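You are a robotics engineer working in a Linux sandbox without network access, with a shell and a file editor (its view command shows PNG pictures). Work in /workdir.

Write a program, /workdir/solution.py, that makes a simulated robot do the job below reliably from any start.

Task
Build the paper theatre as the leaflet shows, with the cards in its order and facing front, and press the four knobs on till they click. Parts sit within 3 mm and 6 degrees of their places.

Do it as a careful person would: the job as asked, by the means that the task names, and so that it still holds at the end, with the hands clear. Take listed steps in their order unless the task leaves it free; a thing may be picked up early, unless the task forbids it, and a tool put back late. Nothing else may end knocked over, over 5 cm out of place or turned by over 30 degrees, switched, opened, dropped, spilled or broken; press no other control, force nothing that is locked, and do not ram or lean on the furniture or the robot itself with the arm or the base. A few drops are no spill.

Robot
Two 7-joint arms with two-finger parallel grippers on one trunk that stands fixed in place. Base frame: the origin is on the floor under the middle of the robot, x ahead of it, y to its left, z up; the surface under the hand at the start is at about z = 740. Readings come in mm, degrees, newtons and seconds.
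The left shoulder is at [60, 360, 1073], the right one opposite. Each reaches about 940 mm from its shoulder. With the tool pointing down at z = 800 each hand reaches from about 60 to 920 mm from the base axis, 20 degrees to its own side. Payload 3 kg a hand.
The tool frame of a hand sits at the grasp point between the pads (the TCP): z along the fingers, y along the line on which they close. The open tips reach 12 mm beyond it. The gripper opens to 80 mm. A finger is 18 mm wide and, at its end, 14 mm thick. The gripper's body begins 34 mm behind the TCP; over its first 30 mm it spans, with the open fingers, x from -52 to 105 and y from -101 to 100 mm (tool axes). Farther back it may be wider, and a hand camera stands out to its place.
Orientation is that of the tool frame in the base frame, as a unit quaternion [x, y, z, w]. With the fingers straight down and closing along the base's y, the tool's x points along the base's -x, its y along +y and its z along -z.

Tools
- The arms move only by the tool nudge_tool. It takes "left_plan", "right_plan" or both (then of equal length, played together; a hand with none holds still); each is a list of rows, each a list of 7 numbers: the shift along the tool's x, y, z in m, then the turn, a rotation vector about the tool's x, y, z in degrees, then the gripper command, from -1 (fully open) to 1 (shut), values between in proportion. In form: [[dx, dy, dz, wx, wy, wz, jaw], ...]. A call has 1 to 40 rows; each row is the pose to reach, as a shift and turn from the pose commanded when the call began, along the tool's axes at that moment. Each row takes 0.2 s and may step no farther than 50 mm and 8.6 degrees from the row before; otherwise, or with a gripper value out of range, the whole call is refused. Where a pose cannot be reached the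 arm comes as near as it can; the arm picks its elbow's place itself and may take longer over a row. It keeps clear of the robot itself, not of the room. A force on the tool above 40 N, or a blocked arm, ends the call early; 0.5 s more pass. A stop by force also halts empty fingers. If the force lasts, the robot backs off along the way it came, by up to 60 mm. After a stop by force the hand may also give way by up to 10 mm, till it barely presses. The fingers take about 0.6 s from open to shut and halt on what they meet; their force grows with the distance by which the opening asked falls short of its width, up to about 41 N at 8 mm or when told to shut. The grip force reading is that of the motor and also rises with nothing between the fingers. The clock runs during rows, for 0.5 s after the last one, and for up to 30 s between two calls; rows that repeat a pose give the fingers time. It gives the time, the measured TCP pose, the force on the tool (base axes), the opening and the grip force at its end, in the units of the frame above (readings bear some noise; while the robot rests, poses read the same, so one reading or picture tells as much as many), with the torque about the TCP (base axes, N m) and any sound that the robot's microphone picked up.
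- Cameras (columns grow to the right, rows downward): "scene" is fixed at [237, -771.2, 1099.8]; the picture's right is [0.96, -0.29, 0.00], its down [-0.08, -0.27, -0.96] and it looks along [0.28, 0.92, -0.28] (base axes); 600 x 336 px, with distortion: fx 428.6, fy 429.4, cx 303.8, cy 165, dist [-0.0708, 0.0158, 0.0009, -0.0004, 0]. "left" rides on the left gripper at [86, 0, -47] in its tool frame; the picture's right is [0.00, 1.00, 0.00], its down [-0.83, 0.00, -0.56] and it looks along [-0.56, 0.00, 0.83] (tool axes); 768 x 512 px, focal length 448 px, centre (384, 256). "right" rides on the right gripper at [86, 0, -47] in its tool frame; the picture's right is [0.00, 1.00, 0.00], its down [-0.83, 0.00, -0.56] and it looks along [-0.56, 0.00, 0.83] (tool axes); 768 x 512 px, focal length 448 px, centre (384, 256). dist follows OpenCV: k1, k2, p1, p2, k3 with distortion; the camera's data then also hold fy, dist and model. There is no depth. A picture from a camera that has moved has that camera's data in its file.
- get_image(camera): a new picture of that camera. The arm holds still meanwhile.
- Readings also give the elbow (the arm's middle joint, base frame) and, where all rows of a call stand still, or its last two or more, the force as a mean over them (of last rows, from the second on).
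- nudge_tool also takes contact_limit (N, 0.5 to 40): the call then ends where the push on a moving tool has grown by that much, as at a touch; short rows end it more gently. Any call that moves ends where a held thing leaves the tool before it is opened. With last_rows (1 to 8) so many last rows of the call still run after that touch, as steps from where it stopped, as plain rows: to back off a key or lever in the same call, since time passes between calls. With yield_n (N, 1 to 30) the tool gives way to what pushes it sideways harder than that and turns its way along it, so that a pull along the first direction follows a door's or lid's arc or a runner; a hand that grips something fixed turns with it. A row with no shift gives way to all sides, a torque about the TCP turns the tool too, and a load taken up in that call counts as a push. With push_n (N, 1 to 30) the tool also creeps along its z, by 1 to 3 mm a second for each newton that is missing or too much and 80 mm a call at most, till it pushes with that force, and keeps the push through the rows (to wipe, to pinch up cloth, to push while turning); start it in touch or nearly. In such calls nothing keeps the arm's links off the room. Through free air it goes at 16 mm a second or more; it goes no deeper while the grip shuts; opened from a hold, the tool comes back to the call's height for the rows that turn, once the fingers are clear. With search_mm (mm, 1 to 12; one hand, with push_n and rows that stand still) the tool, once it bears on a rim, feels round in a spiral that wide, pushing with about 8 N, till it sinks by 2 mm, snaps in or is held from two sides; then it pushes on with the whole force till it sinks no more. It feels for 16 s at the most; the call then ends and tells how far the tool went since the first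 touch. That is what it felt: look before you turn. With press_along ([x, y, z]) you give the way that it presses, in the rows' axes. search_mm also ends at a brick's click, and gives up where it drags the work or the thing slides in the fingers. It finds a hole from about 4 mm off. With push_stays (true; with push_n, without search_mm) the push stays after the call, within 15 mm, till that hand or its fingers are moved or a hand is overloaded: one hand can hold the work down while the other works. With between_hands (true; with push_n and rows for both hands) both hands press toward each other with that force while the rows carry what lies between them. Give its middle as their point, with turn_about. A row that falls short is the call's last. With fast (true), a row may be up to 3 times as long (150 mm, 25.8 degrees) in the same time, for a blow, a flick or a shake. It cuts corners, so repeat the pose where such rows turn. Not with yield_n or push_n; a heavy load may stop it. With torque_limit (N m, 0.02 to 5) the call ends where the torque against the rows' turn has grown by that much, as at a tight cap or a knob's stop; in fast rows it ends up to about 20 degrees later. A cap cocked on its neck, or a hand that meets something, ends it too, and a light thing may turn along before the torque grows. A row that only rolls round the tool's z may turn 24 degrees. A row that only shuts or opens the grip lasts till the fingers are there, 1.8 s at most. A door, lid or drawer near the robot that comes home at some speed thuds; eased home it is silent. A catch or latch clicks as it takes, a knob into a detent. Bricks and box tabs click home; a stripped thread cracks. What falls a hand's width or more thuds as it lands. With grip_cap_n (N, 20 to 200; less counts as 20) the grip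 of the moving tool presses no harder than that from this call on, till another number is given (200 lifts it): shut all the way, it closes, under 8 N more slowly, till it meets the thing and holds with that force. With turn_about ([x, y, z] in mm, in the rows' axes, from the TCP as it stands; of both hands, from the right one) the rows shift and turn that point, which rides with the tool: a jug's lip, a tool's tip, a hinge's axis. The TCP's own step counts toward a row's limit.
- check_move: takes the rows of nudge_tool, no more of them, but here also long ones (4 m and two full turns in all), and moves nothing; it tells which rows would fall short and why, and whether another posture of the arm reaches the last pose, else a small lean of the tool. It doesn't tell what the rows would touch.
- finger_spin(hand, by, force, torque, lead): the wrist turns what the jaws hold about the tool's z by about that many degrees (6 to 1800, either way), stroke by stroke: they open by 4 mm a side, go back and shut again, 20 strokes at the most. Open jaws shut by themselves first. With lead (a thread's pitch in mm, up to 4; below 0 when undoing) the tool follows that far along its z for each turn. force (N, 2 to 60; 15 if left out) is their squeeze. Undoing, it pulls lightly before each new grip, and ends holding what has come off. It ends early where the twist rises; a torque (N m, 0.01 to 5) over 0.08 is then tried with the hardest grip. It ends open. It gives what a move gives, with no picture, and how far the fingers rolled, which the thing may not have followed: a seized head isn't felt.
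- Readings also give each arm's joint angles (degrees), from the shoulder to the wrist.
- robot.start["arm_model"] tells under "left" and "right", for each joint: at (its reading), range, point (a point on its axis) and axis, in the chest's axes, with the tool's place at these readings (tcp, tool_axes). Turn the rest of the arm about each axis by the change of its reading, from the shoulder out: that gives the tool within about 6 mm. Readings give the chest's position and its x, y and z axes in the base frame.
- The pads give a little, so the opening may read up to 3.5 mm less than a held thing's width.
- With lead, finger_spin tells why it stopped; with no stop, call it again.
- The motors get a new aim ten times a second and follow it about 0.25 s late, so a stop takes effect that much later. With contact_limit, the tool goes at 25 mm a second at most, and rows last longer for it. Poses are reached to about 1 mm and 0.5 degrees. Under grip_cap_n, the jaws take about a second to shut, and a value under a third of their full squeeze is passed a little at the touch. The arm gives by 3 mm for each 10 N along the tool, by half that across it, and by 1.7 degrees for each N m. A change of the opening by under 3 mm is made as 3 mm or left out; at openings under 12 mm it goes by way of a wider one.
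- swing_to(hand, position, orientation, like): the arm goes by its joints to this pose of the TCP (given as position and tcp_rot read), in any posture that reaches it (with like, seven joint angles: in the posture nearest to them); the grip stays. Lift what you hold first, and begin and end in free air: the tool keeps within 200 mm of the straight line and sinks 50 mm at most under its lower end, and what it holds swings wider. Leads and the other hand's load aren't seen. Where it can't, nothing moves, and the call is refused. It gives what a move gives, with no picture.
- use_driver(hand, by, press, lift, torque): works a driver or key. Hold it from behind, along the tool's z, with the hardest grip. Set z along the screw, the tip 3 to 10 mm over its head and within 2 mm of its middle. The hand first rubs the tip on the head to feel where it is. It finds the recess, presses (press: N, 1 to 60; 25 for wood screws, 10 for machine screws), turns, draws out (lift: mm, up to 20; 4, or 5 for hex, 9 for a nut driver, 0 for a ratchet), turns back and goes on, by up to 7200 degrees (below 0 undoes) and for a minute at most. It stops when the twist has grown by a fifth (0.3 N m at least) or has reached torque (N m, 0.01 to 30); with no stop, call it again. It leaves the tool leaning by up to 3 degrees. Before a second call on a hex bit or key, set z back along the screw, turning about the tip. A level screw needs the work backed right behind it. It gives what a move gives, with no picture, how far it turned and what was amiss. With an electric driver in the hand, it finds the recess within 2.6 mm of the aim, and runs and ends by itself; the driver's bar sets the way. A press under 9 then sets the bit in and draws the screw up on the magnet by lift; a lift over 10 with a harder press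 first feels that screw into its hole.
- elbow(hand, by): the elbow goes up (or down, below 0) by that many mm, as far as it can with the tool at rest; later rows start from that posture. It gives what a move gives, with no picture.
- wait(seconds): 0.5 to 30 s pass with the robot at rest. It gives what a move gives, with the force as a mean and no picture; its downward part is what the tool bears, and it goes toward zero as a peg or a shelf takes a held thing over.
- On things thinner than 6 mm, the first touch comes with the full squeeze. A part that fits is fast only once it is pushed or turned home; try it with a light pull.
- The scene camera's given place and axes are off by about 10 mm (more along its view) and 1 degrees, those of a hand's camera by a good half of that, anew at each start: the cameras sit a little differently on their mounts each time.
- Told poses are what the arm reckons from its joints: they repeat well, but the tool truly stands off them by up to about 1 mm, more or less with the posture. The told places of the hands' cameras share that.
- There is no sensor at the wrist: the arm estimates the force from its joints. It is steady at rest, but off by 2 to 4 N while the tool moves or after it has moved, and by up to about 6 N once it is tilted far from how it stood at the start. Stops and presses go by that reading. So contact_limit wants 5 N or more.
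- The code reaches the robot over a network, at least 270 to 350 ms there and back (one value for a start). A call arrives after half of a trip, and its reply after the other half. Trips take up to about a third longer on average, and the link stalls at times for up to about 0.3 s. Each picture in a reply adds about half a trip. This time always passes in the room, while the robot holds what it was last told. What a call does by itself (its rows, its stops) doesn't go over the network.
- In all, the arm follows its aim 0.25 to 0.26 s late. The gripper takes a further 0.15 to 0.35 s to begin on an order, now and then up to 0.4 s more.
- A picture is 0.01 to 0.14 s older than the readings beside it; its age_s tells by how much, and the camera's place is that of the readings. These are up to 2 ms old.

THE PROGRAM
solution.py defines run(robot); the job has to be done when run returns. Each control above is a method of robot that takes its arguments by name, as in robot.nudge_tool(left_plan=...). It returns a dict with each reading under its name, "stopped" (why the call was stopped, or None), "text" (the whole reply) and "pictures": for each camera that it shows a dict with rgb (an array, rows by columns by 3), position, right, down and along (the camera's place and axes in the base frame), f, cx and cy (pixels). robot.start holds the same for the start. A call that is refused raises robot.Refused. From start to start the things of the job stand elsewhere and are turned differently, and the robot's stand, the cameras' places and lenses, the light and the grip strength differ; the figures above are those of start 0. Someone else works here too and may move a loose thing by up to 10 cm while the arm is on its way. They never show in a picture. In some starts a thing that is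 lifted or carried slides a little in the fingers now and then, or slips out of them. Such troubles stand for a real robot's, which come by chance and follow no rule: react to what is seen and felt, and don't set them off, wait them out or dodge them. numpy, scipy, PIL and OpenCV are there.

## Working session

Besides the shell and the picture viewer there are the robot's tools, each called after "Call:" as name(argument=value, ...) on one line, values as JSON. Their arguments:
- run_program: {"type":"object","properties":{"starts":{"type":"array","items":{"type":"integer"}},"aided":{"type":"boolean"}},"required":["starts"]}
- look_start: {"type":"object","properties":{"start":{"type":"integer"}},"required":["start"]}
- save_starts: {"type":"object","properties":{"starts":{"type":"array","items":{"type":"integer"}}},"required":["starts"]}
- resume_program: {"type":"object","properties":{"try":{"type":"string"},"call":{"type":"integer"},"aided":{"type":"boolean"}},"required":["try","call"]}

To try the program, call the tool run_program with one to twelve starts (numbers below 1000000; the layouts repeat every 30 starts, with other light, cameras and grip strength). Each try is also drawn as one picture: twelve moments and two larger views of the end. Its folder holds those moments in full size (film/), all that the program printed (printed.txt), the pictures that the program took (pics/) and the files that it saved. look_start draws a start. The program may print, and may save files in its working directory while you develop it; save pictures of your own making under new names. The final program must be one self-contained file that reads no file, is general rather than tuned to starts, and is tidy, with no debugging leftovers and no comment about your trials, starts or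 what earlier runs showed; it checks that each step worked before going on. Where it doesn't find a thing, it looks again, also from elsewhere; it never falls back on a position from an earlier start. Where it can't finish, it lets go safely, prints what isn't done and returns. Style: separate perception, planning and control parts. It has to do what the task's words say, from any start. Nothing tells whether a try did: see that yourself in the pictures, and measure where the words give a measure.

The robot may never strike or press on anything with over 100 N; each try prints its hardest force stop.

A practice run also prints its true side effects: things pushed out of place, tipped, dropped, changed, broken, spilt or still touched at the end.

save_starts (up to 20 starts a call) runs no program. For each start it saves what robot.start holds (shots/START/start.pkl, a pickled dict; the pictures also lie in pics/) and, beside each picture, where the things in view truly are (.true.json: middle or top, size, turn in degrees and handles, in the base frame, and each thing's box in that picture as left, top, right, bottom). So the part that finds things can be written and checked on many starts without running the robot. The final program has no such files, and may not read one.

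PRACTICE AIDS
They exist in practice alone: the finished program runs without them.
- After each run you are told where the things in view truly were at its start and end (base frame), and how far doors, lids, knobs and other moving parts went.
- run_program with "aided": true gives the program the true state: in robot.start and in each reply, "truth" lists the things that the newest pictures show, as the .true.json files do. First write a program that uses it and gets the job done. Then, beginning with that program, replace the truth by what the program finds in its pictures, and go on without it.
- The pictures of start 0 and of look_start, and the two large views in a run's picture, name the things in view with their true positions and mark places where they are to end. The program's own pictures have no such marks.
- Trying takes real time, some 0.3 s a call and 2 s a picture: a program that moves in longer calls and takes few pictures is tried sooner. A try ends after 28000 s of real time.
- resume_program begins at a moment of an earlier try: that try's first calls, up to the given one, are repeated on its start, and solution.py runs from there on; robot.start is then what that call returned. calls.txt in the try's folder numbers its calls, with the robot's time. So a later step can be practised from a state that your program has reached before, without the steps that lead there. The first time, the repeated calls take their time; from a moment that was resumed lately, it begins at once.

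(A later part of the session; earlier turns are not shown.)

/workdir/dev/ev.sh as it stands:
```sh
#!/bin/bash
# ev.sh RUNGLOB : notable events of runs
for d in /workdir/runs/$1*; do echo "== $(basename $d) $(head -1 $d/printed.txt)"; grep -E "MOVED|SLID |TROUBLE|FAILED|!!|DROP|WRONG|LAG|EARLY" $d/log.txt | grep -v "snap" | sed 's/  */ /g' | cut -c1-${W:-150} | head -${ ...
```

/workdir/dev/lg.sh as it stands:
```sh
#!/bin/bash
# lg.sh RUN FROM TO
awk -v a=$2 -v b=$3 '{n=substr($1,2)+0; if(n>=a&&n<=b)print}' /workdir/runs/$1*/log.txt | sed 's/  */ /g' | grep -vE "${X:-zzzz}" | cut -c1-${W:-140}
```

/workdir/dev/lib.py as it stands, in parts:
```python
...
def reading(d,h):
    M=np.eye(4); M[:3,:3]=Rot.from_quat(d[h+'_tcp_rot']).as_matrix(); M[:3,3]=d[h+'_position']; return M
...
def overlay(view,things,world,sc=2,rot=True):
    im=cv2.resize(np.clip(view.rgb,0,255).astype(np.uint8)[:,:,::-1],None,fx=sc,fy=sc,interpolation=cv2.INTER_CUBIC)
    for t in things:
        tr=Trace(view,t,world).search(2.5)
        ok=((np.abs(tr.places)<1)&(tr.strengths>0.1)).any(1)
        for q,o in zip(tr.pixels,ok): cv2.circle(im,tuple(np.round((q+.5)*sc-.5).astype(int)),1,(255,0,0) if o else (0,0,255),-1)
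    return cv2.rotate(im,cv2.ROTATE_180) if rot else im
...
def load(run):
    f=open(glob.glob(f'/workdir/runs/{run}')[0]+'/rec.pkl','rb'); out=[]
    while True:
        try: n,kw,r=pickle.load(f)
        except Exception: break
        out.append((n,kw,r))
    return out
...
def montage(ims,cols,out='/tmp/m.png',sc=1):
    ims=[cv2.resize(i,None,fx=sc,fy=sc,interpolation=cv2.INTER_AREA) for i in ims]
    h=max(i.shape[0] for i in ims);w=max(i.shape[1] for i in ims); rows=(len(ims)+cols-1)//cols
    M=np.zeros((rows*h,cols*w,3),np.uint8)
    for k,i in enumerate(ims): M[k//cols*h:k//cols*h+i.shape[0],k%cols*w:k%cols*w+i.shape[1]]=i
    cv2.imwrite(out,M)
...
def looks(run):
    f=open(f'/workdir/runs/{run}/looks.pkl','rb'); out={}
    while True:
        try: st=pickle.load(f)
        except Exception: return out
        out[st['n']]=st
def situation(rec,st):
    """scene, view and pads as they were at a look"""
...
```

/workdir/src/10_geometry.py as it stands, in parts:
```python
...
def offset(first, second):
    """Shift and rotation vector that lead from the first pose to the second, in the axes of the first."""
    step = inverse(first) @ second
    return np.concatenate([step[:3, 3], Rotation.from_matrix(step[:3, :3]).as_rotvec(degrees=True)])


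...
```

Call:
run_program(starts=[148,149,150,151])

```text
start 148: the program ran to its end; ended at 771 s after 397 calls; force stops 0; side effects: none; picture: runs/020_start148/film.png
truly, at the start (base frame, mm): theatre stage middle [722.0, -83.0, 809.0], turned -103.0 degrees; side wall middle [829.0, -262.0, 801.0], turned -76.0 degrees; side wall middle [846.0, -330.0, 801.0], turned 104.0 degrees; sky card middle [831.0, 183.0, 795.0], turned -79.0 degrees; cloud card middle [629.0, 142.0, 795.0], turned -79.0 degrees; mountain card middle [750.0, 167.0, 795.0], turned -79.0 degrees; hill card middle [587.0, 134.0, 795.0], turned -79.0 degrees; lake card middle [711.0, 159.0, 795.0], turned -79.0 degrees; meadow card middle [790.0, 175.0, 795.0], turned -79.0 degrees; curtain card middle [670.0, 151.0, 795.0], turned -79.0 degrees; theatre roof middle [667.0, -320.0, 760.0], turned -100.0 degrees; tree figure middle [570.0, -140.0, 771.0], turned -78.0 degrees; house figure middle [548.0, -32.0, 767.0], turned -78.0 degrees; boat figure middle [559.0, -86.0, 769.0], turned -78.0 degrees; roof knob middle [559.0, -211.0, 759.0], turned -93.0 degrees; roof knob middle [557.0, -256.0, 759.0], turned -93.0 degrees
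truly, at the end (base frame, mm): theatre stage middle [684.0, -113.0, 809.0], turned -88.0 degrees; side wall middle [697.0, -44.0, 804.0], turned -88.0 degrees; side wall middle [702.0, -180.0, 804.0], turned 92.0 degrees; sky card middle [744.0, -110.0, 808.0], turned -88.0 degrees; cloud card middle [730.0, -112.0, 808.0], turned -88.0 degrees; mountain card middle [715.0, -112.0, 808.0], turned -88.0 degrees; hill card middle [700.0, -113.0, 808.0], turned -88.0 degrees; lake card middle [684.0, -112.0, 808.0], turned -88.0 degrees; meadow card middle [670.0, -114.0, 808.0], turned -88.0 degrees; curtain card middle [654.0, -113.0, 808.0], turned -88.0 degrees; theatre roof middle [700.0, -112.0, 880.0], turned -88.0 degrees; tree figure middle [620.0, -63.0, 775.0], turned -88.0 degrees; house figure middle [622.0, -115.0, 771.0], turned -88.0 degrees; boat figure middle [624.0, -167.0, 773.0], turned -88.0 degrees; roof knob middle [739.0, -33.0, 877.0], turned -29.0 degrees; roof knob middle [660.0, -192.0, 877.0], turned -118.0 degrees
The theatre is built.
real 1233 cpu 59

start 149: the program ran to its end; ended at 653 s after 339 calls; force stops 0; side effects: none; picture: runs/020_start149/film.png
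truly, at the start (base frame, mm): theatre stage middle [694.0, 31.0, 809.0], turned -63.0 degrees; side wall middle [705.0, -182.0, 801.0], turned -87.0 degrees; side wall middle [709.0, -252.0, 801.0], turned 93.0 degrees; sky card middle [696.0, 247.0, 795.0], turned -93.0 degrees; cloud card middle [490.0, 256.0, 795.0], turned -93.0 degrees; mountain card middle [614.0, 250.0, 795.0], turned -93.0 degrees; hill card middle [448.0, 258.0, 795.0], turned -93.0 degrees; lake card middle [573.0, 252.0, 795.0], turned -93.0 degrees; meadow card middle [654.0, 249.0, 795.0], turned -93.0 degrees; curtain card middle [532.0, 254.0, 795.0], turned -93.0 degrees; theatre roof middle [557.0, -202.0, 760.0], turned -90.0 degrees; tree figure middle [484.0, 6.0, 771.0], turned -72.0 degrees; house figure middle [451.0, 111.0, 767.0], turned -72.0 degrees; boat figure middle [467.0, 59.0, 769.0], turned -72.0 degrees; roof knob middle [436.0, -128.0, 759.0], turned -88.0 degrees; roof knob middle [437.0, -173.0, 759.0], turned -88.0 degrees
truly, at the end (base frame, mm): theatre stage middle [693.0, 32.0, 809.0], turned -64.0 degrees; side wall middle [678.0, 100.0, 804.0], turned -64.0 degrees; side wall middle [738.0, -22.0, 804.0], turned 116.0 degrees; sky card middle [748.0, 59.0, 808.0], turned -64.0 degrees; cloud card middle [734.0, 53.0, 808.0], turned -64.0 degrees; hill card middle [708.0, 40.0, 808.0], turned -64.0 degrees; lake card middle [695.0, 32.0, 808.0], turned -64.0 degrees; meadow card middle [681.0, 25.0, 808.0], turned -64.0 degrees; curtain card middle [667.0, 19.0, 808.0], turned -64.0 degrees; theatre roof middle [708.0, 40.0, 880.0], turned -64.0 degrees; tree figure middle [615.0, 51.0, 775.0], turned -64.0 degrees; house figure middle [638.0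, 5.0, 771.0], turned -64.0 degrees; boat figure middle [660.0, -42.0, 773.0], turned -64.0 degrees; roof knob middle [711.0, 128.0, 877.0], turned -62.0 degrees; roof knob middle [636.0, 91.0, 877.0], turned -64.0 degrees; roof knob middle [546.0, 154.0, 749.0], turned -90.0 degrees
Setback: the knob had to be laid on the table.
Not done: knob, knob
real 1015 cpu 47

start 150: the program ran to its end; ended at 678 s after 315 calls; force stops 0; side effects: none; picture: runs/020_start150/film.png
truly, at the start (base frame, mm): theatre stage middle [593.0, 35.0, 809.0], turned 140.0 degrees; side wall middle [638.0, -155.0, 801.0], turned -91.0 degrees; side wall middle [636.0, -225.0, 801.0], turned 89.0 degrees; sky card middle [699.0, 252.0, 795.0], turned -93.0 degrees; cloud card middle [493.0, 262.0, 795.0], turned -93.0 degrees; mountain card middle [617.0, 256.0, 795.0], turned -93.0 degrees; hill card middle [450.0, 265.0, 795.0], turned -93.0 degrees; lake card middle [576.0, 258.0, 795.0], turned -93.0 degrees; meadow card middle [657.0, 254.0, 795.0], turned -93.0 degrees; curtain card middle [535.0, 260.0, 795.0], turned -93.0 degrees; theatre roof middle [469.0, -206.0, 760.0], turned -75.0 degrees; tree figure middle [383.0, 8.0, 771.0], turned -104.0 degrees; house figure middle [411.0, 114.0, 767.0], turned -104.0 degrees; boat figure middle [397.0, 61.0, 769.0], turned -104.0 degrees; roof knob middle [348.0, -110.0, 759.0], turned -96.0 degrees; roof knob middle [343.0, -155.0, 759.0], turned -96.0 degrees
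truly, at the end (base frame, mm): theatre stage middle [604.0, 17.0, 809.0], turned 140.0 degrees; side wall middle [646.0, -38.0, 804.0], turned 140.0 degrees; sky card middle [566.0, -30.0, 808.0], turned 140.0 degrees; cloud card middle [574.0, -18.0, 808.0], turned 140.0 degrees; mountain card middle [584.0, -6.0, 808.0], turned 140.0 degrees; hill card middle [595.0, 5.0, 808.0], turned 140.0 degrees; lake card middle [603.0, 17.0, 808.0], turned 140.0 degrees; meadow card middle [613.0, 28.0, 808.0], turned 140.0 degrees; curtain card middle [623.0, 40.0, 808.0], turned 140.0 degrees; theatre roof middle [594.0, 5.0, 880.0], turned -40.0 degrees; tree figure middle [684.0, 31.0, 775.0], turned 140.0 degrees; house figure middle [644.0, 64.0, 771.0], turned -40.0 degrees; boat figure middle [604.0, 98.0, 773.0], turned -40.0 degrees; purple brush pen middle [428.0, -563.0, 759.0], turned -90.0 degrees; red brush pen middle [428.0, -525.0, 759.0], turned -90.0 degrees; yellow brush pen middle [428.0, -599.0, 759.0], turned -90.0 degrees
Setback: the knob had to be laid on the table.
Not done: knob, knob, knob, knob
real 1050 cpu 59

start 151: the program ran to its end; ended at 308 s after 141 calls; force stops 0; side effects: none; picture: runs/020_start151/film.png
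truly, at the start (base frame, mm): theatre stage middle [684.0, 77.0, 809.0], turned 157.0 degrees; side wall middle [767.0, -116.0, 801.0], turned -55.0 degrees; side wall middle [807.0, -173.0, 801.0], turned 125.0 degrees; sky card middle [825.0, 327.0, 795.0], turned -88.0 degrees; cloud card middle [619.0, 320.0, 795.0], turned -88.0 degrees; mountain card middle [743.0, 324.0, 795.0], turned -88.0 degrees; hill card middle [577.0, 319.0, 795.0], turned -88.0 degrees; lake card middle [703.0, 323.0, 795.0], turned -88.0 degrees; meadow card middle [783.0, 325.0, 795.0], turned -88.0 degrees; curtain card middle [661.0, 321.0, 795.0], turned -88.0 degrees; theatre roof middle [604.0, -163.0, 760.0], turned -87.0 degrees; tree figure middle [504.0, 78.0, 771.0], turned -101.0 degrees; house figure middle [524.0, 186.0, 767.0], turned -101.0 degrees; boat figure middle [514.0, 132.0, 769.0], turned -101.0 degrees; roof knob middle [498.0, -100.0, 759.0], turned -92.0 degrees; roof knob middle [497.0, -145.0, 759.0], turned -92.0 degrees
truly, at the end (base frame, mm): theatre stage middle [648.0, 53.0, 809.0], turned 177.0 degrees; side wall middle [767.0, -117.0, 801.0], turned -55.0 degrees; side wall middle [712.0, 33.0, 804.0], turned 177.0 degrees; sky card middle [825.0, 327.0, 795.0], turned -88.0 degrees; cloud card middle [619.0, 320.0, 795.0], turned -88.0 degrees; mountain card middle [743.0, 324.0, 795.0], turned -88.0 degrees; hill card middle [577.0, 319.0, 795.0], turned -88.0 degrees; lake card middle [703.0, 323.0, 795.0], turned -88.0 degrees; meadow card middle [783.0, 325.0, 795.0], turned -88.0 degrees; curtain card middle [661.0, 321.0, 795.0], turned -88.0 degrees; theatre roof middle [604.0, -163.0, 760.0], turned -87.0 degrees; tree figure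 middle [702.0, 112.0, 775.0], turned 177.0 degrees; house figure middle [651.0, 115.0, 771.0], turned -3.0 degrees; boat figure middle [599.0, 117.0, 773.0], turned 177.0 degrees; roof knob middle [498.0, -100.0, 759.0], turned -92.0 degrees; roof knob middle [497.0, -145.0, 759.0], turned -92.0 degrees
Setback: the wall slipped out of the fingers.
Not done: wall, sky, cloud, mountain, hill, lake, meadow, curtain, roof, knob, knob, knob, knob
real 392 cpu 38
```

```bash
cd /workdir && dev/ev.sh 020; tail -25 runs/020_start149/log.txt | sed 's/  */ /g' | cut -c1-170; echo; tail -12 runs/020_start150/log.txt | sed 's/  */ /g' | cut -c1-170
```

```text
== 020_start148 The theatre is built.
[16] LAG [-0.78 -0.23 -3.28 -0.46 -0. 0.34]
[37] LAG [-0.29 2.67 -1.34 0.07 -0.07 -0.4 ]
[149] FAILED sky 
[303] LAG [-0.96 0.04 -7.47 0.19 -0.11 0.07]
[333] LAG [-0.93 -0.12 -7.18 0.16 -0.26 -0.27]
[363] LAG [-0.93 0.21 -6.72 0.02 0.28 -0.04]
[393] LAG [-1.76 0.25 -6.74 -0.17 0.08 0.09]
== 020_start149 Setback: the knob had to be laid on the table.
[61] SLID boat [-0.36 0.05 2.36 -0.12 -0.45 -0. ]
[118] LAG [-0.24 0.36 -3.36 -0.13 -0.29 0.05]
[135] SLID sky [ 1.37 0.15 4.29 -0.05 -0.24 -0.02]
[164] SLID mountain [ 0.55 0.16 4.38 -0.03 -0.67 -0.02]
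[278] LAG [-0.99 0.29 -8.01 -0.26 -0.2 0.04]
[296] LAG [-1.13 -0.04 -9.96 0.1 -0.44 0.18]
[309] TROUBLE, putting back
[314] MOVED knob strip True [39.98 -0.13 0.67 -0.01 -0.02 0.12]
[316] MOVED knob strip True [-40.15 0.2 -0.96 0.01 0.05 -0.12]
[321] MOVED knob strip True [64.02 0.05 0.47 -0.01 0.02 0.13]
[323] MOVED knob strip True [-64.02 -0.15 -0.81 0.01 0.03 -0.11]
[328] MOVED knob strip True [64.01 0.18 -0.1 -0.01 0.04 0.06]
[330] MOVED knob strip True [-64.24 -0.03 -0.92 0.01 0.04 -0.05]
[333] LAG [-0.08 -0.52 -3.71 -0.13 0.26 0.16]
== 020_start150 Setback: the knob had to be laid on the table.
[128] SLID wall [ 1.22 0.09 13.21 0.1 -0.01 -0.08]
[206] LAG [-2.45 0.97 -2.18 0.23 0.11 -0.23]
[301] FAILED knob 
[302] LAG [-0.81 1.06 6.34 0.13 0.1 -0.09]
[305] TROUBLE, putting back
[311] TROUBLE the knob had to be laid on the table
== 020_start151 Setback: the wall slipped out of the fingers.
[71] SLID boat [-5.25 0. 21.6 0.22 0.1 -0. ]
[76] SLID boat [-3.08 0.42 7.63 -0.26 -0.15 -0. ]
[137] !! stopped in row 6 (right hand): the held thing left the tool; the commanded pose is now the measured one None 0.0
[137] TROUBLE the wall slipped out of the fingers
[314] then 0.84 [39.98 -0.14 -0.08 -0. -0.02 0.12]
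[314] MOVED knob strip True [39.98 -0.13 0.67 -0.01 -0.02 0.12]
[316] follow knob strip 0.55 [-1.96 0.21 0.17 0. 0. -0.03]
[316] then 0.9 [-40.15 0.2 -1.06 0.01 0.03 -0.12]
[316] MOVED knob strip True [-40.15 0.2 -0.96 0.01 0.05 -0.12]
[318] follow knob strip 0.89 [ 0.26 -0.04 -0.38 0.01 -0.05 0.01]
[318] in hand [9.91 0.91] [-0.54 -0.06 -1.16 -0.04 0. 0. ] | alt [9.42 0.9 ] [-0.25 -1.37 0.02]
[318] at [ -0.19 -0.12 170.21 0.04 0.25 -0.01]
[321] follow knob strip 0.72 [-1. 0.06 -1.26 -0.02 0.04 -0.14]
[321] then 0.8 [64.02 0.05 0.14 0. -0.03 0.13]
[321] MOVED knob strip True [64.02 0.05 0.47 -0.01 0.02 0.13]
[323] follow knob strip 0.45 [-3.06 -0.18 0.17 -0. 0. -0.02]
[323] then 0.91 [-64.02 -0.15 -0.7 0.01 0. -0.11]
[323] MOVED knob strip True [-64.02 -0.15 -0.81 0.01 0.03 -0.11]
[325] follow knob strip 0.92 [ 0.32 0.13 0.18 0.01 -0.07 0.03]
[325] in hand [9.86 0.9 ] [-0.52 -0.07 -1.18 -0.05 0.02 0. ] | alt [9.43 0.9 ] [-0.27 -1.35 0.01]
[325] at [ -0.51 -0.2 168.89 0.01 -0.11 -0. ]
[328] follow knob strip 0.74 [-0.98 0.22 -0.91 -0.02 0.04 -0.13]
[328] then 0.8 [64.01 0.18 0.16 0. -0.03 0.06]
[328] MOVED knob strip True [64.01 0.18 -0.1 -0.01 0.04 0.06]
[330] follow knob strip 0.44 [-0.15 -0.03 0.14 0. 0. 0.02]
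[330] then 0.91 [-64.24 -0.03 -0.79 0.01 0.01 -0.05]
[330] MOVED knob strip True [-64.24 -0.03 -0.92 0.01 0.04 -0.05]
[333] LAG [-0.08 -0.52 -3.71 -0.13 0.26 0.16]
[335] TROUBLE the knob had to be laid on the table

[296] lowered [ 0.22 0.33 6.57 0.14 -0.01 0.4 ] [0.1 2.1 0.1] True {}
[298] lowered [ 0.08 0. 6.26 0.14 -0.01 0.4 ] [0.1 1. 0.5] True {}
[299] lowered [ 1.05 1.92 -3.64 0.14 -0.01 0.23] [ 1. -2.6 11.7] False {}
[300] lowered [ 0.91 1.9 -3.73 0.13 0.15 0.23] [-1.6 -5.8 20.6] False {}
[301] FAILED knob 
[302] LAG [-0.81 1.06 6.34 0.13 0.1 -0.09]
[305] follow stage 0.81 [ 0.87 -1.18 -2.56 0.06 -0.06 0.45]
[305] in hand [-4.77 0.32] [ 0.98 0.21 -1.11 -0.06 0.01 0. ] | alt [-0.71 0.46] [-1.02 1.53 0.01]
[305] TROUBLE, putting back
[307] follow knob strip 0.87 [-0.62 -1.01 0.32 0.01 -0.03 -1.5 ]
[307] in hand [-2.57 0.4 ] [-0.49 0.07 -0.57 -0.02 -0.02 -0. ] | alt [-4.1 0.35] [ 0.38 -1.41 0.03]
[311] TROUBLE the knob had to be laid on the table
```

```bash
cd /workdir && dev/lg.sh 020_start149 297 314; echo; dev/lg.sh 020_start150 280 302; cat dev/ov.py; sed -n 60,100p dev/lib.py; cat dev/t34.py
```

```text
[299] follow stage 0.79 [-0.25 0.15 -0.18 -0.05 -0.13 0. ]
[299] VERIFY knob 0.69 [ 0.41 -0.02 -0.43 -0.07 -0.26 -0. ]
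[299] PICK knob right 0.0 [ 0. 0. -15. -0. -0. -180.]
[302] follow knob strip 0.9 [-0.66 -0.42 -0.89 0.01 0.02 0.19]
[304] follow knob strip 0.78 [-0.47 -0.02 -1.15 -0. 0.36 -0.03]
[304] focus 0.82 [-0.81 0.45 -0.95 -0.28 0.18 -0.01]
[306] gripped 16.2 44.1 [ 0.6 -0.6 1.4] [ 0.34 0.68 -0.73 -0.13 -0.19 0.08]
[309] follow stage 0.81 [-0.56 0.05 -0.42 0.05 -0.07 0.09]
[309] in hand [-3.45 0.34] [ 0.28 -0.44 0.11 0.16 0.02 0. ] | alt [-3.67 0.32] [-0.22 -0.34 -0.01]
[309] TROUBLE, putting back
[311] follow knob strip 0.89 [ 0.79 0.12 -0.75 0.01 -0. 0.04]
[311] in hand [9.94 0.91] [-0.53 -0.07 -1.18 -0.05 0.01 0. ] | alt [9.47 0.9 ] [-0.3 -1.34 -0. ]
[311] at [ -1.53 -0.47 172.2 0.01 0.39 -0.35]
[314] follow knob strip 0.71 [-1.29 -0.82 -1.95 -0. 0.03 0.5 ]
[314] then 0.84 [39.98 -0.14 -0.08 -0. -0.02 0.12]
[314] MOVED knob strip True [39.98 -0.13 0.67 -0.01 -0.02 0.12]

[281] gripped 16.4 27.2 [-0.4 1.6 -0.8] [-0.31 -0.28 0.17 -0.05 0.19 0.01]
[284] follow stage 0.77 [ 1.66 0.59 -2.66 0.05 -0.09 0.05]
[284] then 0.81 [ 1.55 0.71 -2.55 0.09 -0.07 0.07]
[284] in hand [13.12 0.81] [-1.75 0.44 0.48 -0.03 0.03 0. ] | alt [14.15 0.84] [-1.98 0.62 0.19]
[284] at [-2.2 1.13 54.23 -0.04 -0.14 -0.16]
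[287] follow stage 0.76 [-0.6 0.19 -2.51 0.11 -0.02 0.05]
[287] then 0.76 [-0.6 0.19 -2.51 0.11 -0.02 0.05]
[287] in hand [13.38 0.81] [-1.82 0.43 0.52 -0.02 0.02 -0. ] | alt [13.28 0.81] [-2.04 0.66 0.13]
[287] at [-0.27 -0.47 18.6 -0.05 -0.09 -0.18]
[288] lowered [ 0.02 0.23 7.36 -0.09 -0.11 -0.09] [-0.5 1.3 0.9] True {}
[290] lowered [ 0.32 0.39 7.06 -0.09 -0.11 -0.09] [ 0. -1.3 0.3] True {}
[292] lowered [ 0.07 0.43 6.97 -0.09 -0.11 -0.09] [-0.2 1.2 0.4] True {}
[294] lowered [-0.15 0.28 6.87 0.21 0.08 -0.25] [ 0.1 -0.4 -2.1] True {}
[296] lowered [ 0.22 0.33 6.57 0.14 -0.01 0.4 ] [0.1 2.1 0.1] True {}
[298] lowered [ 0.08 0. 6.26 0.14 -0.01 0.4 ] [0.1 1. 0.5] True {}
[299] lowered [ 1.05 1.92 -3.64 0.14 -0.01 0.23] [ 1. -2.6 11.7] False {}
[300] lowered [ 0.91 1.9 -3.73 0.13 0.15 0.23] [-1.6 -5.8 20.6] False {}
[301] FAILED knob 
[302] LAG [-0.81 1.06 6.34 0.13 0.1 -0.09]
from lib import *
# ov.py run cols scale n[:base] ... : overlay after following
rec=load(sys.argv[1]); L=looks(sys.argv[1]); ims=[]
for a in sys.argv[4:]:
    n,*name=a.split(':'); sc,v,pads=situation(rec,L[int(n)])
    b=sc[name[0].replace('_',' ')] if name and name[0] else min(sc.bases(),key=lambda b:length(apply(b.pose,b.shape.patches)[:,:2]-v.hand[:2,3]).min())
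    if name!=['']:
        sc.follow(v,b)
        if sc.parts_of(pads): sc.find_in_hand(v,pads)
        print(n,[(p.name,offset(p.seat,p.local)[[0,1,3]].round(1).tolist()) for p in sc.parts_of(b)])
    im=overlay(v,sc.things,sc.things).copy(); cv2.putText(im,n,(5,45),0,1.5,(0,0,255),3); ims.append(im)
montage(ims,int(sys.argv[2]),sc=float(sys.argv[3])/2)
                if v.side==m[1]: v.eye.correction=pose(c[:3],c[3:])
    return {v.n:v for v in V}
def rect(v,P,xs,ys,sc,grid=10):
    X=np.arange(xs[0],xs[1],1/sc); Y=np.arange(ys[1],ys[0],-1/sc)
    g=np.stack(np.broadcast_arrays(X[None],Y[:,None],0.0),-1)
    im=v.sample(v.project(apply(P,g)),cv2.INTER_CUBIC).clip(0,255).astype(np.uint8)[:,:,::-1].copy()
    for x in range(int(np.ceil(xs[0]/grid))*grid,int(xs[1]),grid):
        for y in range(int(np.ceil(ys[0]/grid))*grid,int(ys[1]),grid): cv2.circle(im,(round((x-xs[0])*sc),round((ys[1]-y)*sc)),1,(255,0,0),-1)
    return im
def on_plane(v,px,z):
    p=np.array([767,511])-np.array(px,float); r=np.column_stack([(p-v.centre)/v.focal,np.ones(len(p))])@v.pose[:3,:3].T
    return v.pose[:3,3]+r*((z-v.pose[2,3])/r[:,2:])

def looks(run):
    f=open(f'/workdir/runs/{run}/looks.pkl','rb'); out={}
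    while True:
        try: st=pickle.load(f)
        except Exception: return out
        out[st['n']]=st
def situation(rec,st):
    """scene, view and pads as they were at a look"""
    eye=Eye(); eye.correction=st['eye']; r=rec[st['n']][2]; v=View(decode(r['pictures'][st['side']]),eye,st['width']); v.truth=r.get('truth')
    hand=Thing('hand',Shape(),v.hand); pads=Thing('pads',Shape(),parent=hand); pads.local,pads.seat=st['pads']
    proto={t.kind:t for k in Scene.BASES for t in stocked(k)}; sc=Scene()
    T=sc.things=[Thing(k,figure_shape(FIGURE_PROFILES[n]) if n in FIGURE_PROFILES else proto[k].shape,l,None,n) for k,n,p,l,s in st['things']]
    for t,(k,n,p,l,s) in zip(T,st['things']): t.parent=None if p is None else pads if p<0 else T[p]; t.seat=s
    for k,S in STANDS.items():
        for pl in S.places if S.slot else []:
            if all(length(p.seat[:2,3]-pl[:2])>1 for p in sc.parts_of(sc[k])): sc[k].shape.rectangle(*pl[:2],S.size[2],*S.slot,hole=True)
    return sc,v,pads
from lib import *
rec=load(sys.argv[1])
for i in range(int(sys.argv[2]),int(sys.argv[3])):
    n,kw,r=rec[i]
    T=r.get('truth')
    if T:
        T=T['things'] if isinstance(T,dict) else T
        print(i,n[:5],[(t['name'][-9:],np.round(t['centre'],1).tolist(),t['yaw'],t.get('tilt')) for t in T if any(k in t['name'] for k in sys.argv[4:])])
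```

```bash
cd /workdir/dev && python3 ov.py 020_start149 2 1 309: 314: && cp /tmp/m.png /tmp/a.png && python3 ov.py 020_start150 2 1 287:stage 301:stage >/dev/null && python3 -c "
import cv2,numpy as np
cv2.imwrite('/tmp/m.png',np.vstack([cv2.imread('/tmp/a.png'),cv2.imread('/tmp/m.png')]))"; cd ..; dev/lg.sh 020_start150 255 281
```

```text
[257] follow stage 0.82 [-0.44 0.25 0.03 -0.11 0.03 0.06]
[257] VERIFY curtain 0.86 [-0.49 -0.69 0.05 0.06 -0. -0.11]
[257] PICK roof left 0.01 [ 0. 0. -25. 0. 0. 0.]
[260] follow roof 0.93 [-0.55 -0.17 -0.35 -0.03 0.03 0.07]
[262] follow roof 0.92 [-0.12 0.04 -0.28 -0.1 0.03 0. ]
[264] gripped 13.9 27.3 [ 0.5 -1.2 1. ] [ 0.01 0.22 0.05 -0.17 -0.12 0.05]
[267] follow stage 0.87 [ 0.95 -0.21 -0.84 -0.06 0.02 0.08]
[267] in hand [34.75 0.86] [ 0.19 0.01 0.01 0.22 0.02 -0.03] | alt [34.96 0.86] [0.19 0.01 0.02]
[267] at [ 1.51 -0.38 59.46 -0.22 -0.08 -0.35]
[270] follow stage 0.84 [ 0.25 -0. -0.66 -0.03 -0.03 0.01]
[270] in hand [33.31 0.84] [ 0.19 0.02 0.01 0.2 0.03 -0.04] | alt [33.34 0.84] [0.19 0.01 0.03]
[270] at [ 0.18 0.2 26.68 0.28 0.07 0.12]
[271] lowered [-0.21 -0.24 0.1 -0.12 -0.2 0.04] [ 0.2 -0.9 0.4] False {}
[274] follow stage 0.87 [-0.33 0.09 -0.58 0.06 0.03 0.08]
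[274] VERIFY roof 0.96 [-0.01 0. 0.01 -0.06 0.01 0.01]
[274] PICK knob right 0.0 [ 0. 0. -15. -0. -0. -180.]
[277] follow knob strip 0.92 [-0.05 -1.12 -0.67 0. 0.01 0.06]
[279] follow knob strip 0.77 [ 0.04 -0.31 -2.62 0.03 0.16 0.12]
[279] then 0.84 [ 0. -0.28 -2.71 0.07 0.14 0.15]
[279] focus 0.78 [-1.51 -0.18 -1.15 -0.9 1.47 -0. ]
[281] gripped 16.4 27.2 [-0.4 1.6 -0.8] [-0.31 -0.28 0.17 -0.05 0.19 0.01]
```

View /tmp/m.png

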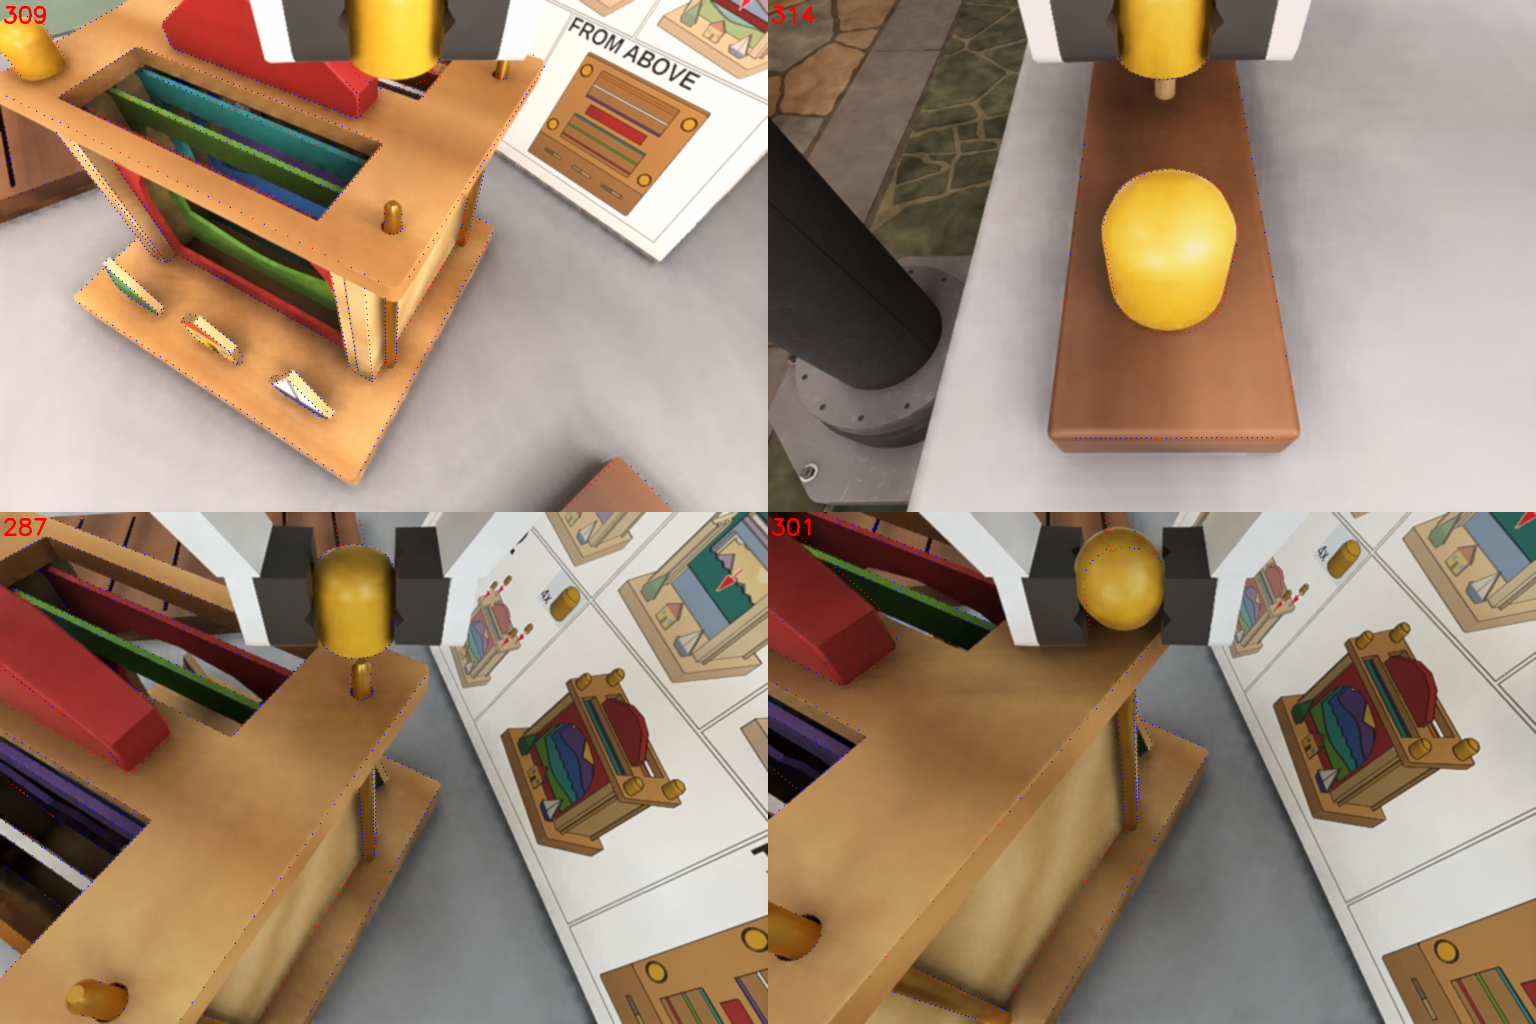

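```bash
cd /workdir && for s in 148 149 150 151; do grep -h calibrating runs/020_start$s/log.txt | sed 's/  */ /g'; done; grep -E "follow|PICK" runs/020_start150/log.txt | sed 's/  */ /g' | cut -c1-75 | head -64 | paste - -
```

```text
[15] calibrating [-2.19 1.65 0.76 0.18 0.07 -0.09] [0.42 0.54 0.33 0.57 0.21]
[31] calibrating [ -1.31 -1.91 -10.17 0.31 0.47 -0.55] [0.61 0.77 0.4 0.42 0.44 0.26]
[15] calibrating [ 1.14 -1.74 7.54 0.09 0.53 -0.34] [0.66 0.5 0.41 0.24 0.25 0.22]
[30] calibrating [ 1.52 -1.75 14.16 0.11 0.44 0.21] [0.47 0.38 0.37 0.22 0.34 0.22]
[15] calibrating [ 4.79 1.85 3.1 0.17 -0.03 0.79] [0.39 0.23 0.27 0.37 0.21 0.17 0.27]
[30] calibrating [-4.28 6.48 -1.63 -0.05 -0.77 0.12] [0.3 0.31 0.23 0.21 0.5 0.39]
[15] calibrating [ 1.16 -1.73 6.9 0.1 -0.35 -0.37] [0.38 0.37 0.29 0.21 0.15 0.17]
[30] calibrating [-4.78 -2.52 7.57 0.16 0.01 -0.24] [0.49 0.37 0.66 0.11 0.3 0.28]
[32] follow card rack 0.92 [ 1.04 1.21 -0.09 0.09 -0.04 -0.04]	[34] follow figure stand 0.82 [ 0.43 1.83 -0.67 -0.02 -0.02 -0.05]
[34] PICK house right 0.02 [ 0. 0. -26. -0. -0. -180.]	[36] follow figure stand 0.93 [ 0.14 -0.91 -0.1 -0.04 -0.02 -0.13]
[38] follow figure stand 0.93 [ 0.18 -0.2 0.09 -0.08 -0.04 -0.01]	[43] follow stage 0.98 [-0.38 0.28 0.05 0.03 0.07 0.01]
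[46] follow stage 0.97 [ 0.37 -0.31 0.06 -0.05 -0.02 0.04]	[48] follow stage 0.93 [ 0.18 -0.32 -0.01 -0.01 -0.05 0.15]
[53] follow stage 0.96 [1.14 0.24 0.07 0.02 0.07 0.23]	[53] PICK tree right 1.51 [ 0. 0. -26. -25.05 0. -178.25]
[55] follow figure stand 0.9 [ 0.68 0.3 0.48 0.08 -0.01 -0.16]	[57] follow figure stand 0.85 [-1.01 -0.31 -0.62 0.13 0.06 -0.07]
[62] follow stage 0.98 [-0.4 -0.38 0.31 -0.01 -0.03 0.02]	[65] follow stage 0.97 [ 0.21 -0.22 0.19 0.01 0.08 -0.02]
[67] follow stage 0.95 [ 0.04 -0.11 0.32 -0. 0.09 0.01]	[72] follow stage 0.97 [-0.45 0.68 0.1 -0.02 0.01 -0.29]
[75] follow stage 0.96 [ 1.44 0.16 0.03 0.04 -0.06 0.07]	[77] follow stage 0.97 [-0.34 0.1 -0.07 0.04 -0.03 -0.01]
[83] follow stage 0.97 [-0.54 0. -0.04 0.03 -0.05 -0.08]	[83] PICK boat left 1.2 [ 0. 0. -26. 0. 16. 0.]
[85] follow figure stand 0.96 [-0.54 -1.83 -0.21 0. -0.02 0.65]	[87] follow figure stand 0.95 [ 0.15 0.22 -0.08 -0.1 -0.07 -0. ]
[92] follow stage 0.94 [-0.06 -0.16 -0.02 0.01 -0.02 -0.01]	[95] follow stage 0.96 [-0.43 0.05 -0.24 0.01 0.01 0.01]
[97] follow stage 0.96 [ 0.19 -0.19 0.11 -0.03 0.02 0.06]	[102] follow stage 0.91 [-0.07 0.28 -0.33 0.01 -0.02 -0.28]
[102] PICK wall right 0.13 [ 0. -2.5 -100. -12.56 0. -179.56]	[105] follow wall stand 0.83 [-0.44 0.06 -0.48 0.16 0.12 0.02]
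[107] follow wall stand 0.83 [-0.1 0.1 -0.23 0.15 0.1 0.06]	[112] follow stage 0.93 [-0.94 0.31 -0.2 -0.01 0.03 -0.06]
[115] follow stage 0.94 [-0.36 -0.05 0.01 -0.02 0.02 -0.08]	[119] follow stage 0.84 [-0.09 -0.02 -0.06 -0.02 -0.01 0.11]
[119] PICK wall right 1.87 [ -20. -2.5 -100. 0. -8. 0. ]	[121] follow wall stand 0.91 [-0. -0.03 0.01 -0.2 -0.02 -0.02]
[123] follow wall stand 0.9 [ 0.21 -0.21 -0.15 0.21 -0.08 0. ]	[128] follow stage 0.9 [-0.05 -0.31 -0.76 -0.02 -0.08 0.02]
[130] follow stage 0.9 [ 0.25 -0.11 -0.51 -0.02 -0.07 -0.03]	[133] follow stage 0.91 [-0.16 -0.15 -0.47 -0.07 0.16 -0.15]
[137] follow stage 0.82 [ 0.31 0.26 -0.33 -0.02 0.08 0.15]	[137] PICK sky left 0.72 [ 0. 0. -100. 0. 0. 0.]
[140] follow card rack 0.87 [-1.2 -1.23 0.05 0.01 -0.02 -0.04]	[142] follow card rack 0.86 [ 0.43 0.36 -0.32 0.03 -0.01 0.14]
[147] follow stage 0.81 [ 1.15 -0.1 0. 0.13 -0.09 0.02]	[150] follow stage 0.83 [ 0.03 0.06 -0.15 0.04 -0.06 -0.05]
[154] follow stage 0.81 [ 0.29 0.04 -0.11 -0.12 -0.09 -0.27]	[154] PICK cloud right 0.27 [ 0. 0. -100. -0. -0. -180.]
[157] follow card rack 0.93 [-0.13 0.37 0.3 0.09 0.02 -0.03]	[159] follow card rack 0.91 [ 0.16 -0.12 0.53 0.07 0.04 -0. ]
[164] follow stage 0.87 [-1.14 0.47 -0.61 -0.21 0.02 0.2 ]	[167] follow stage 0.87 [ 0.03 0.04 -0.47 -0.24 0.1 0.03]
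[171] follow stage 0.84 [-0.04 -0.03 -0.57 -0.22 0.01 -0.14]	[171] PICK mountain left 0.83 [ 0. 0. -100. 0. 0. 0.]
[174] follow card rack 0.93 [-0.47 -0.5 0.37 0. -0.04 -0.04]	[176] follow card rack 0.88 [ 0.08 0.05 0.18 -0.05 -0.09 -0.07]
[181] follow stage 0.83 [ 1.47 -0.28 -0.33 -0.25 -0.05 -0.21]	[184] follow stage 0.84 [-0.18 0.08 -0.24 -0.25 -0.08 0.01]
[188] follow stage 0.77 [ 0.66 0.01 -0.52 -0.27 -0.08 -0.07]	[188] PICK hill right 0.21 [ 0. 0. -100. -0. -0. -180.]
[191] follow card rack 0.95 [0.51 0.93 0.51 0.2 0.03 0.01]	[193] follow card rack 0.95 [-0.06 0.09 0.57 0.23 -0.01 0. ]
[198] follow stage 0.83 [-1.69 0.08 -0.16 -0.13 0.14 0.06]	[201] follow stage 0.8 [-0.05 -0.19 -0.45 -0.15 0.14 -0.03]
[205] follow stage 0.71 [-0.22 0.2 -0.39 -0.11 -0.03 -0.04]	[205] PICK lake left 0.96 [ 0. 0. -100. 0. 0. 0.]
```

```bash
cd /workdir && grep -E "follow|PICK|LAG|!!" runs/020_start150/log.txt | sed 's/  */ /g' | cut -c1-75 | tail -n +64 | paste - -; cd dev; python3 -c "
from lib import *
rec=load('020_start150')
for i in list(range(186,208))+list(range(222,240))+list(range(274,290)):
    n,kw,r=rec[i]
    if 'right_plan' in kw: print(i,np.array(r['right_joint angles']).round(),np.array(r['right_position']).round(), r['right_contact_force'])
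"
```

```text
[205] PICK lake left 0.96 [ 0. 0. -100. 0. 0. 0.]	[206] LAG [-2.45 0.97 -2.18 0.23 0.11 -0.23]
[209] follow card rack 0.97 [-0.36 -1.05 0.17 0.04 -0.04 0.05]	[211] follow card rack 0.94 [-0.03 -0.04 0.14 0.02 -0.06 -0.04]
[216] follow stage 0.82 [ 1.66 -0.15 -0.05 0.11 -0.04 0.13]	[219] follow stage 0.79 [ 0.24 -0.08 -0.3 0.06 -0.11 -0.04]
[223] follow stage 0.74 [ 0.1 -0.26 -0.69 0. -0.05 0. ]	[223] PICK meadow left 0.92 [ 0. 0. -100. -0. -0. -180.]
[226] follow card rack 0.95 [-0.32 0.28 0.05 0.1 -0.02 0.06]	[228] follow card rack 0.97 [0.25 0.25 0.11 0.08 0.03 0.02]
[233] follow stage 0.8 [-0.15 0.18 -0.53 -0.07 0.1 0.19]	[236] follow stage 0.76 [-0.45 -0.28 -0.78 -0.13 0.1 -0. ]
[240] follow stage 0.79 [-0.04 0.06 -0.65 -0.09 -0.1 -0.04]	[240] PICK curtain right 0.62 [ 0. 0. -100. -12.56 0. -179.56]
[243] follow card rack 0.99 [ 0.73 0.12 0.28 0.14 -0.07 -0.1 ]	[245] follow card rack 0.98 [ 0.23 -0.14 0.45 0.16 -0.09 0.02]
[250] follow stage 0.9 [-0.55 0.01 -0.27 -0.1 -0. -0.09]	[253] follow stage 0.87 [ 0. -0.07 -0.16 -0.07 -0.02 0.02]
[257] follow stage 0.82 [-0.44 0.25 0.03 -0.11 0.03 0.06]	[257] PICK roof left 0.01 [ 0. 0. -25. 0. 0. 0.]
[260] follow roof 0.93 [-0.55 -0.17 -0.35 -0.03 0.03 0.07]	[262] follow roof 0.92 [-0.12 0.04 -0.28 -0.1 0.03 0. ]
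[267] follow stage 0.87 [ 0.95 -0.21 -0.84 -0.06 0.02 0.08]	[270] follow stage 0.84 [ 0.25 -0. -0.66 -0.03 -0.03 0.01]
[274] follow stage 0.87 [-0.33 0.09 -0.58 0.06 0.03 0.08]	[274] PICK knob right 0.0 [ 0. 0. -15. -0. -0. -180.]
[277] follow knob strip 0.92 [-0.05 -1.12 -0.67 0. 0.01 0.06]	[279] follow knob strip 0.77 [ 0.04 -0.31 -2.62 0.03 0.16 0.12]
[284] follow stage 0.77 [ 1.66 0.59 -2.66 0.05 -0.09 0.05]	[287] follow stage 0.76 [-0.6 0.19 -2.51 0.11 -0.02 0.05]
[302] LAG [-0.81 1.06 6.34 0.13 0.1 -0.09]	[305] follow stage 0.81 [ 0.87 -1.18 -2.56 0.06 -0.06 0.45]
[307] follow knob strip 0.87 [-0.62 -1.01 0.32 0.01 -0.03 -1.5 ]	
190 [ 74.  47. -23.  75.  21.  64. -40.] [452. 264. 916.] [0.4, 0.8, -0.5]
192 [ 73.  50. -22.  76.  21.  59. -40.] [452. 265. 870.] [0.5, 0.7, 0.1]
194 [ 73.  52. -21.  76.  22.  56. -40.] [452. 264. 845.] [0.6, 2.2, 1.3]
195 [ 73.  52. -21.  76.  22.  56. -40.] [452. 264. 845.] [0.2, 1.6, 3.4]
196 [ 74.  50. -23.  77.  22.  58. -40.] [451. 264. 864.] [-0.3, 1.5, -1.3]
197 [ 81.  32. -54. 101.  29.  63.  57.] [ 592.    4. 1000.] [-1.1, 1.3, -1.3]
199 [ 81.  32. -54. 101.  29.  62.  57.] [593.   4. 994.] [-0.7, 0.7, 0.3]
200 [ 80.  34. -54. 102.  32.  60.  55.] [594.   3. 969.] [0.3, 1.9, -1.9]
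202 [ 75.  42. -46. 104.  38.  50.  52.] [594.   3. 872.] [-0.2, 0.1, -1.0]
203 [ 75.  42. -46. 104.  38.  50.  52.] [593.   3. 872.] [1.0, 0.4, -0.2]
204 [ 79.  36. -51. 103.  33.  57.  55.] [593.   3. 942.] [1.5, 1.0, -1.0]
206 [ 39. -62. -58. 145. -49.  83.   9.] [ 383. -559. 1062.] [-0.5, 1.1, 0.2]
207 [ 39. -62. -58. 145. -49.  83.   9.] [ 383. -560. 1062.] [-0.7, 0.6, 0.3]
276 [ 95. -26. -59. 157. -32.  42. -20.] [ 348. -110.  933.] [-1.1, -0.6, -1.2]
278 [ 158.  -23. -130.  154.  -57.   20.   -3.] [ 346. -110.  792.] [-0.2, 1.2, 0.4]
280 [ 155.  -35. -130.  149.  -76.   25.   10.] [ 346. -109.  762.] [-0.4, 2.3, -0.9]
281 [ 155.  -35. -130.  149.  -76.   25.   10.] [ 346. -109.  762.] [-0.4, 1.6, -0.8]
282 [ 145.  -37. -120.  151.  -75.   31.    8.] [ 346. -109.  782.] [-0.4, 0.5, -1.1]
283 [ 164.  -62. -110.   82.  -59.   76.  -23.] [679. -13. 936.] [-0.2, 0.6, -0.8]
285 [ 163.  -63. -111.   83.  -59.   75.  -23.] [678. -15. 926.] [0.3, -0.6, 0.1]
286 [ 164.  -64. -112.   84.  -61.   73.  -22.] [677. -15. 900.] [0.4, 0.8, -0.3]
288 [ 164.  -65. -113.   84.  -61.   72.  -22.] [678. -16. 889.] [-0.5, 1.3, 0.9]
289 [ 164.  -65. -113.   84.  -61.   72.  -22.] [678. -16. 891.] [-0.9, 0.4, -0.3]
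```

```bash
cd /workdir/dev; python3 -c "
from lib import *
run='020_start150'; rec=load(run); L=looks(run); ims=[]
for n in (107,123,279,284,287,305,307):
    sc,v,pads=situation(rec,L[n]); p=rec[n][2]['pictures'][L[n]['side']]
    print(n,L[n]['side'],L[n]['width'],p['f'],p['cx'],p['cy'],p.get('age_s'), offset(reading(rec[n-1][2],'right'),v.hand))
    if n in (107,279,284,287): ims.append(overlay(v,sc.things,sc.things).copy())
montage(ims,2,sc=.5)
"
```

```text
107 right 31.9 447.6 384.0 256.0 0.043 [0.74 0.56 0.27 0.04 0.07 0.06]
123 right 31.6 447.6 384.0 256.0 0.017 [ 0.96  0.48  0.25 -0.02 -0.04  0.05]
279 right 32.2 447.6 384.0 256.0 0.038 [-0.56  1.22  0.93 -0.11 -0.07  0.02]
284 right 16.4 447.6 384.0 256.0 0.045 [ 0.11  0.7   0.64 -0.12 -0.    0.11]
287 right 16.4 447.6 384.0 256.0 0.029 [-0.03  0.54  0.43 -0.12 -0.01  0.09]
305 right 16.1 447.6 384.0 256.0 0.036 [-0.51  1.07  0.35 -0.05 -0.04 -0.05]
307 right 16.1 447.6 384.0 256.0 0.022 [-0.65  0.86  0.16 -0.01 -0.09 -0.04]
```

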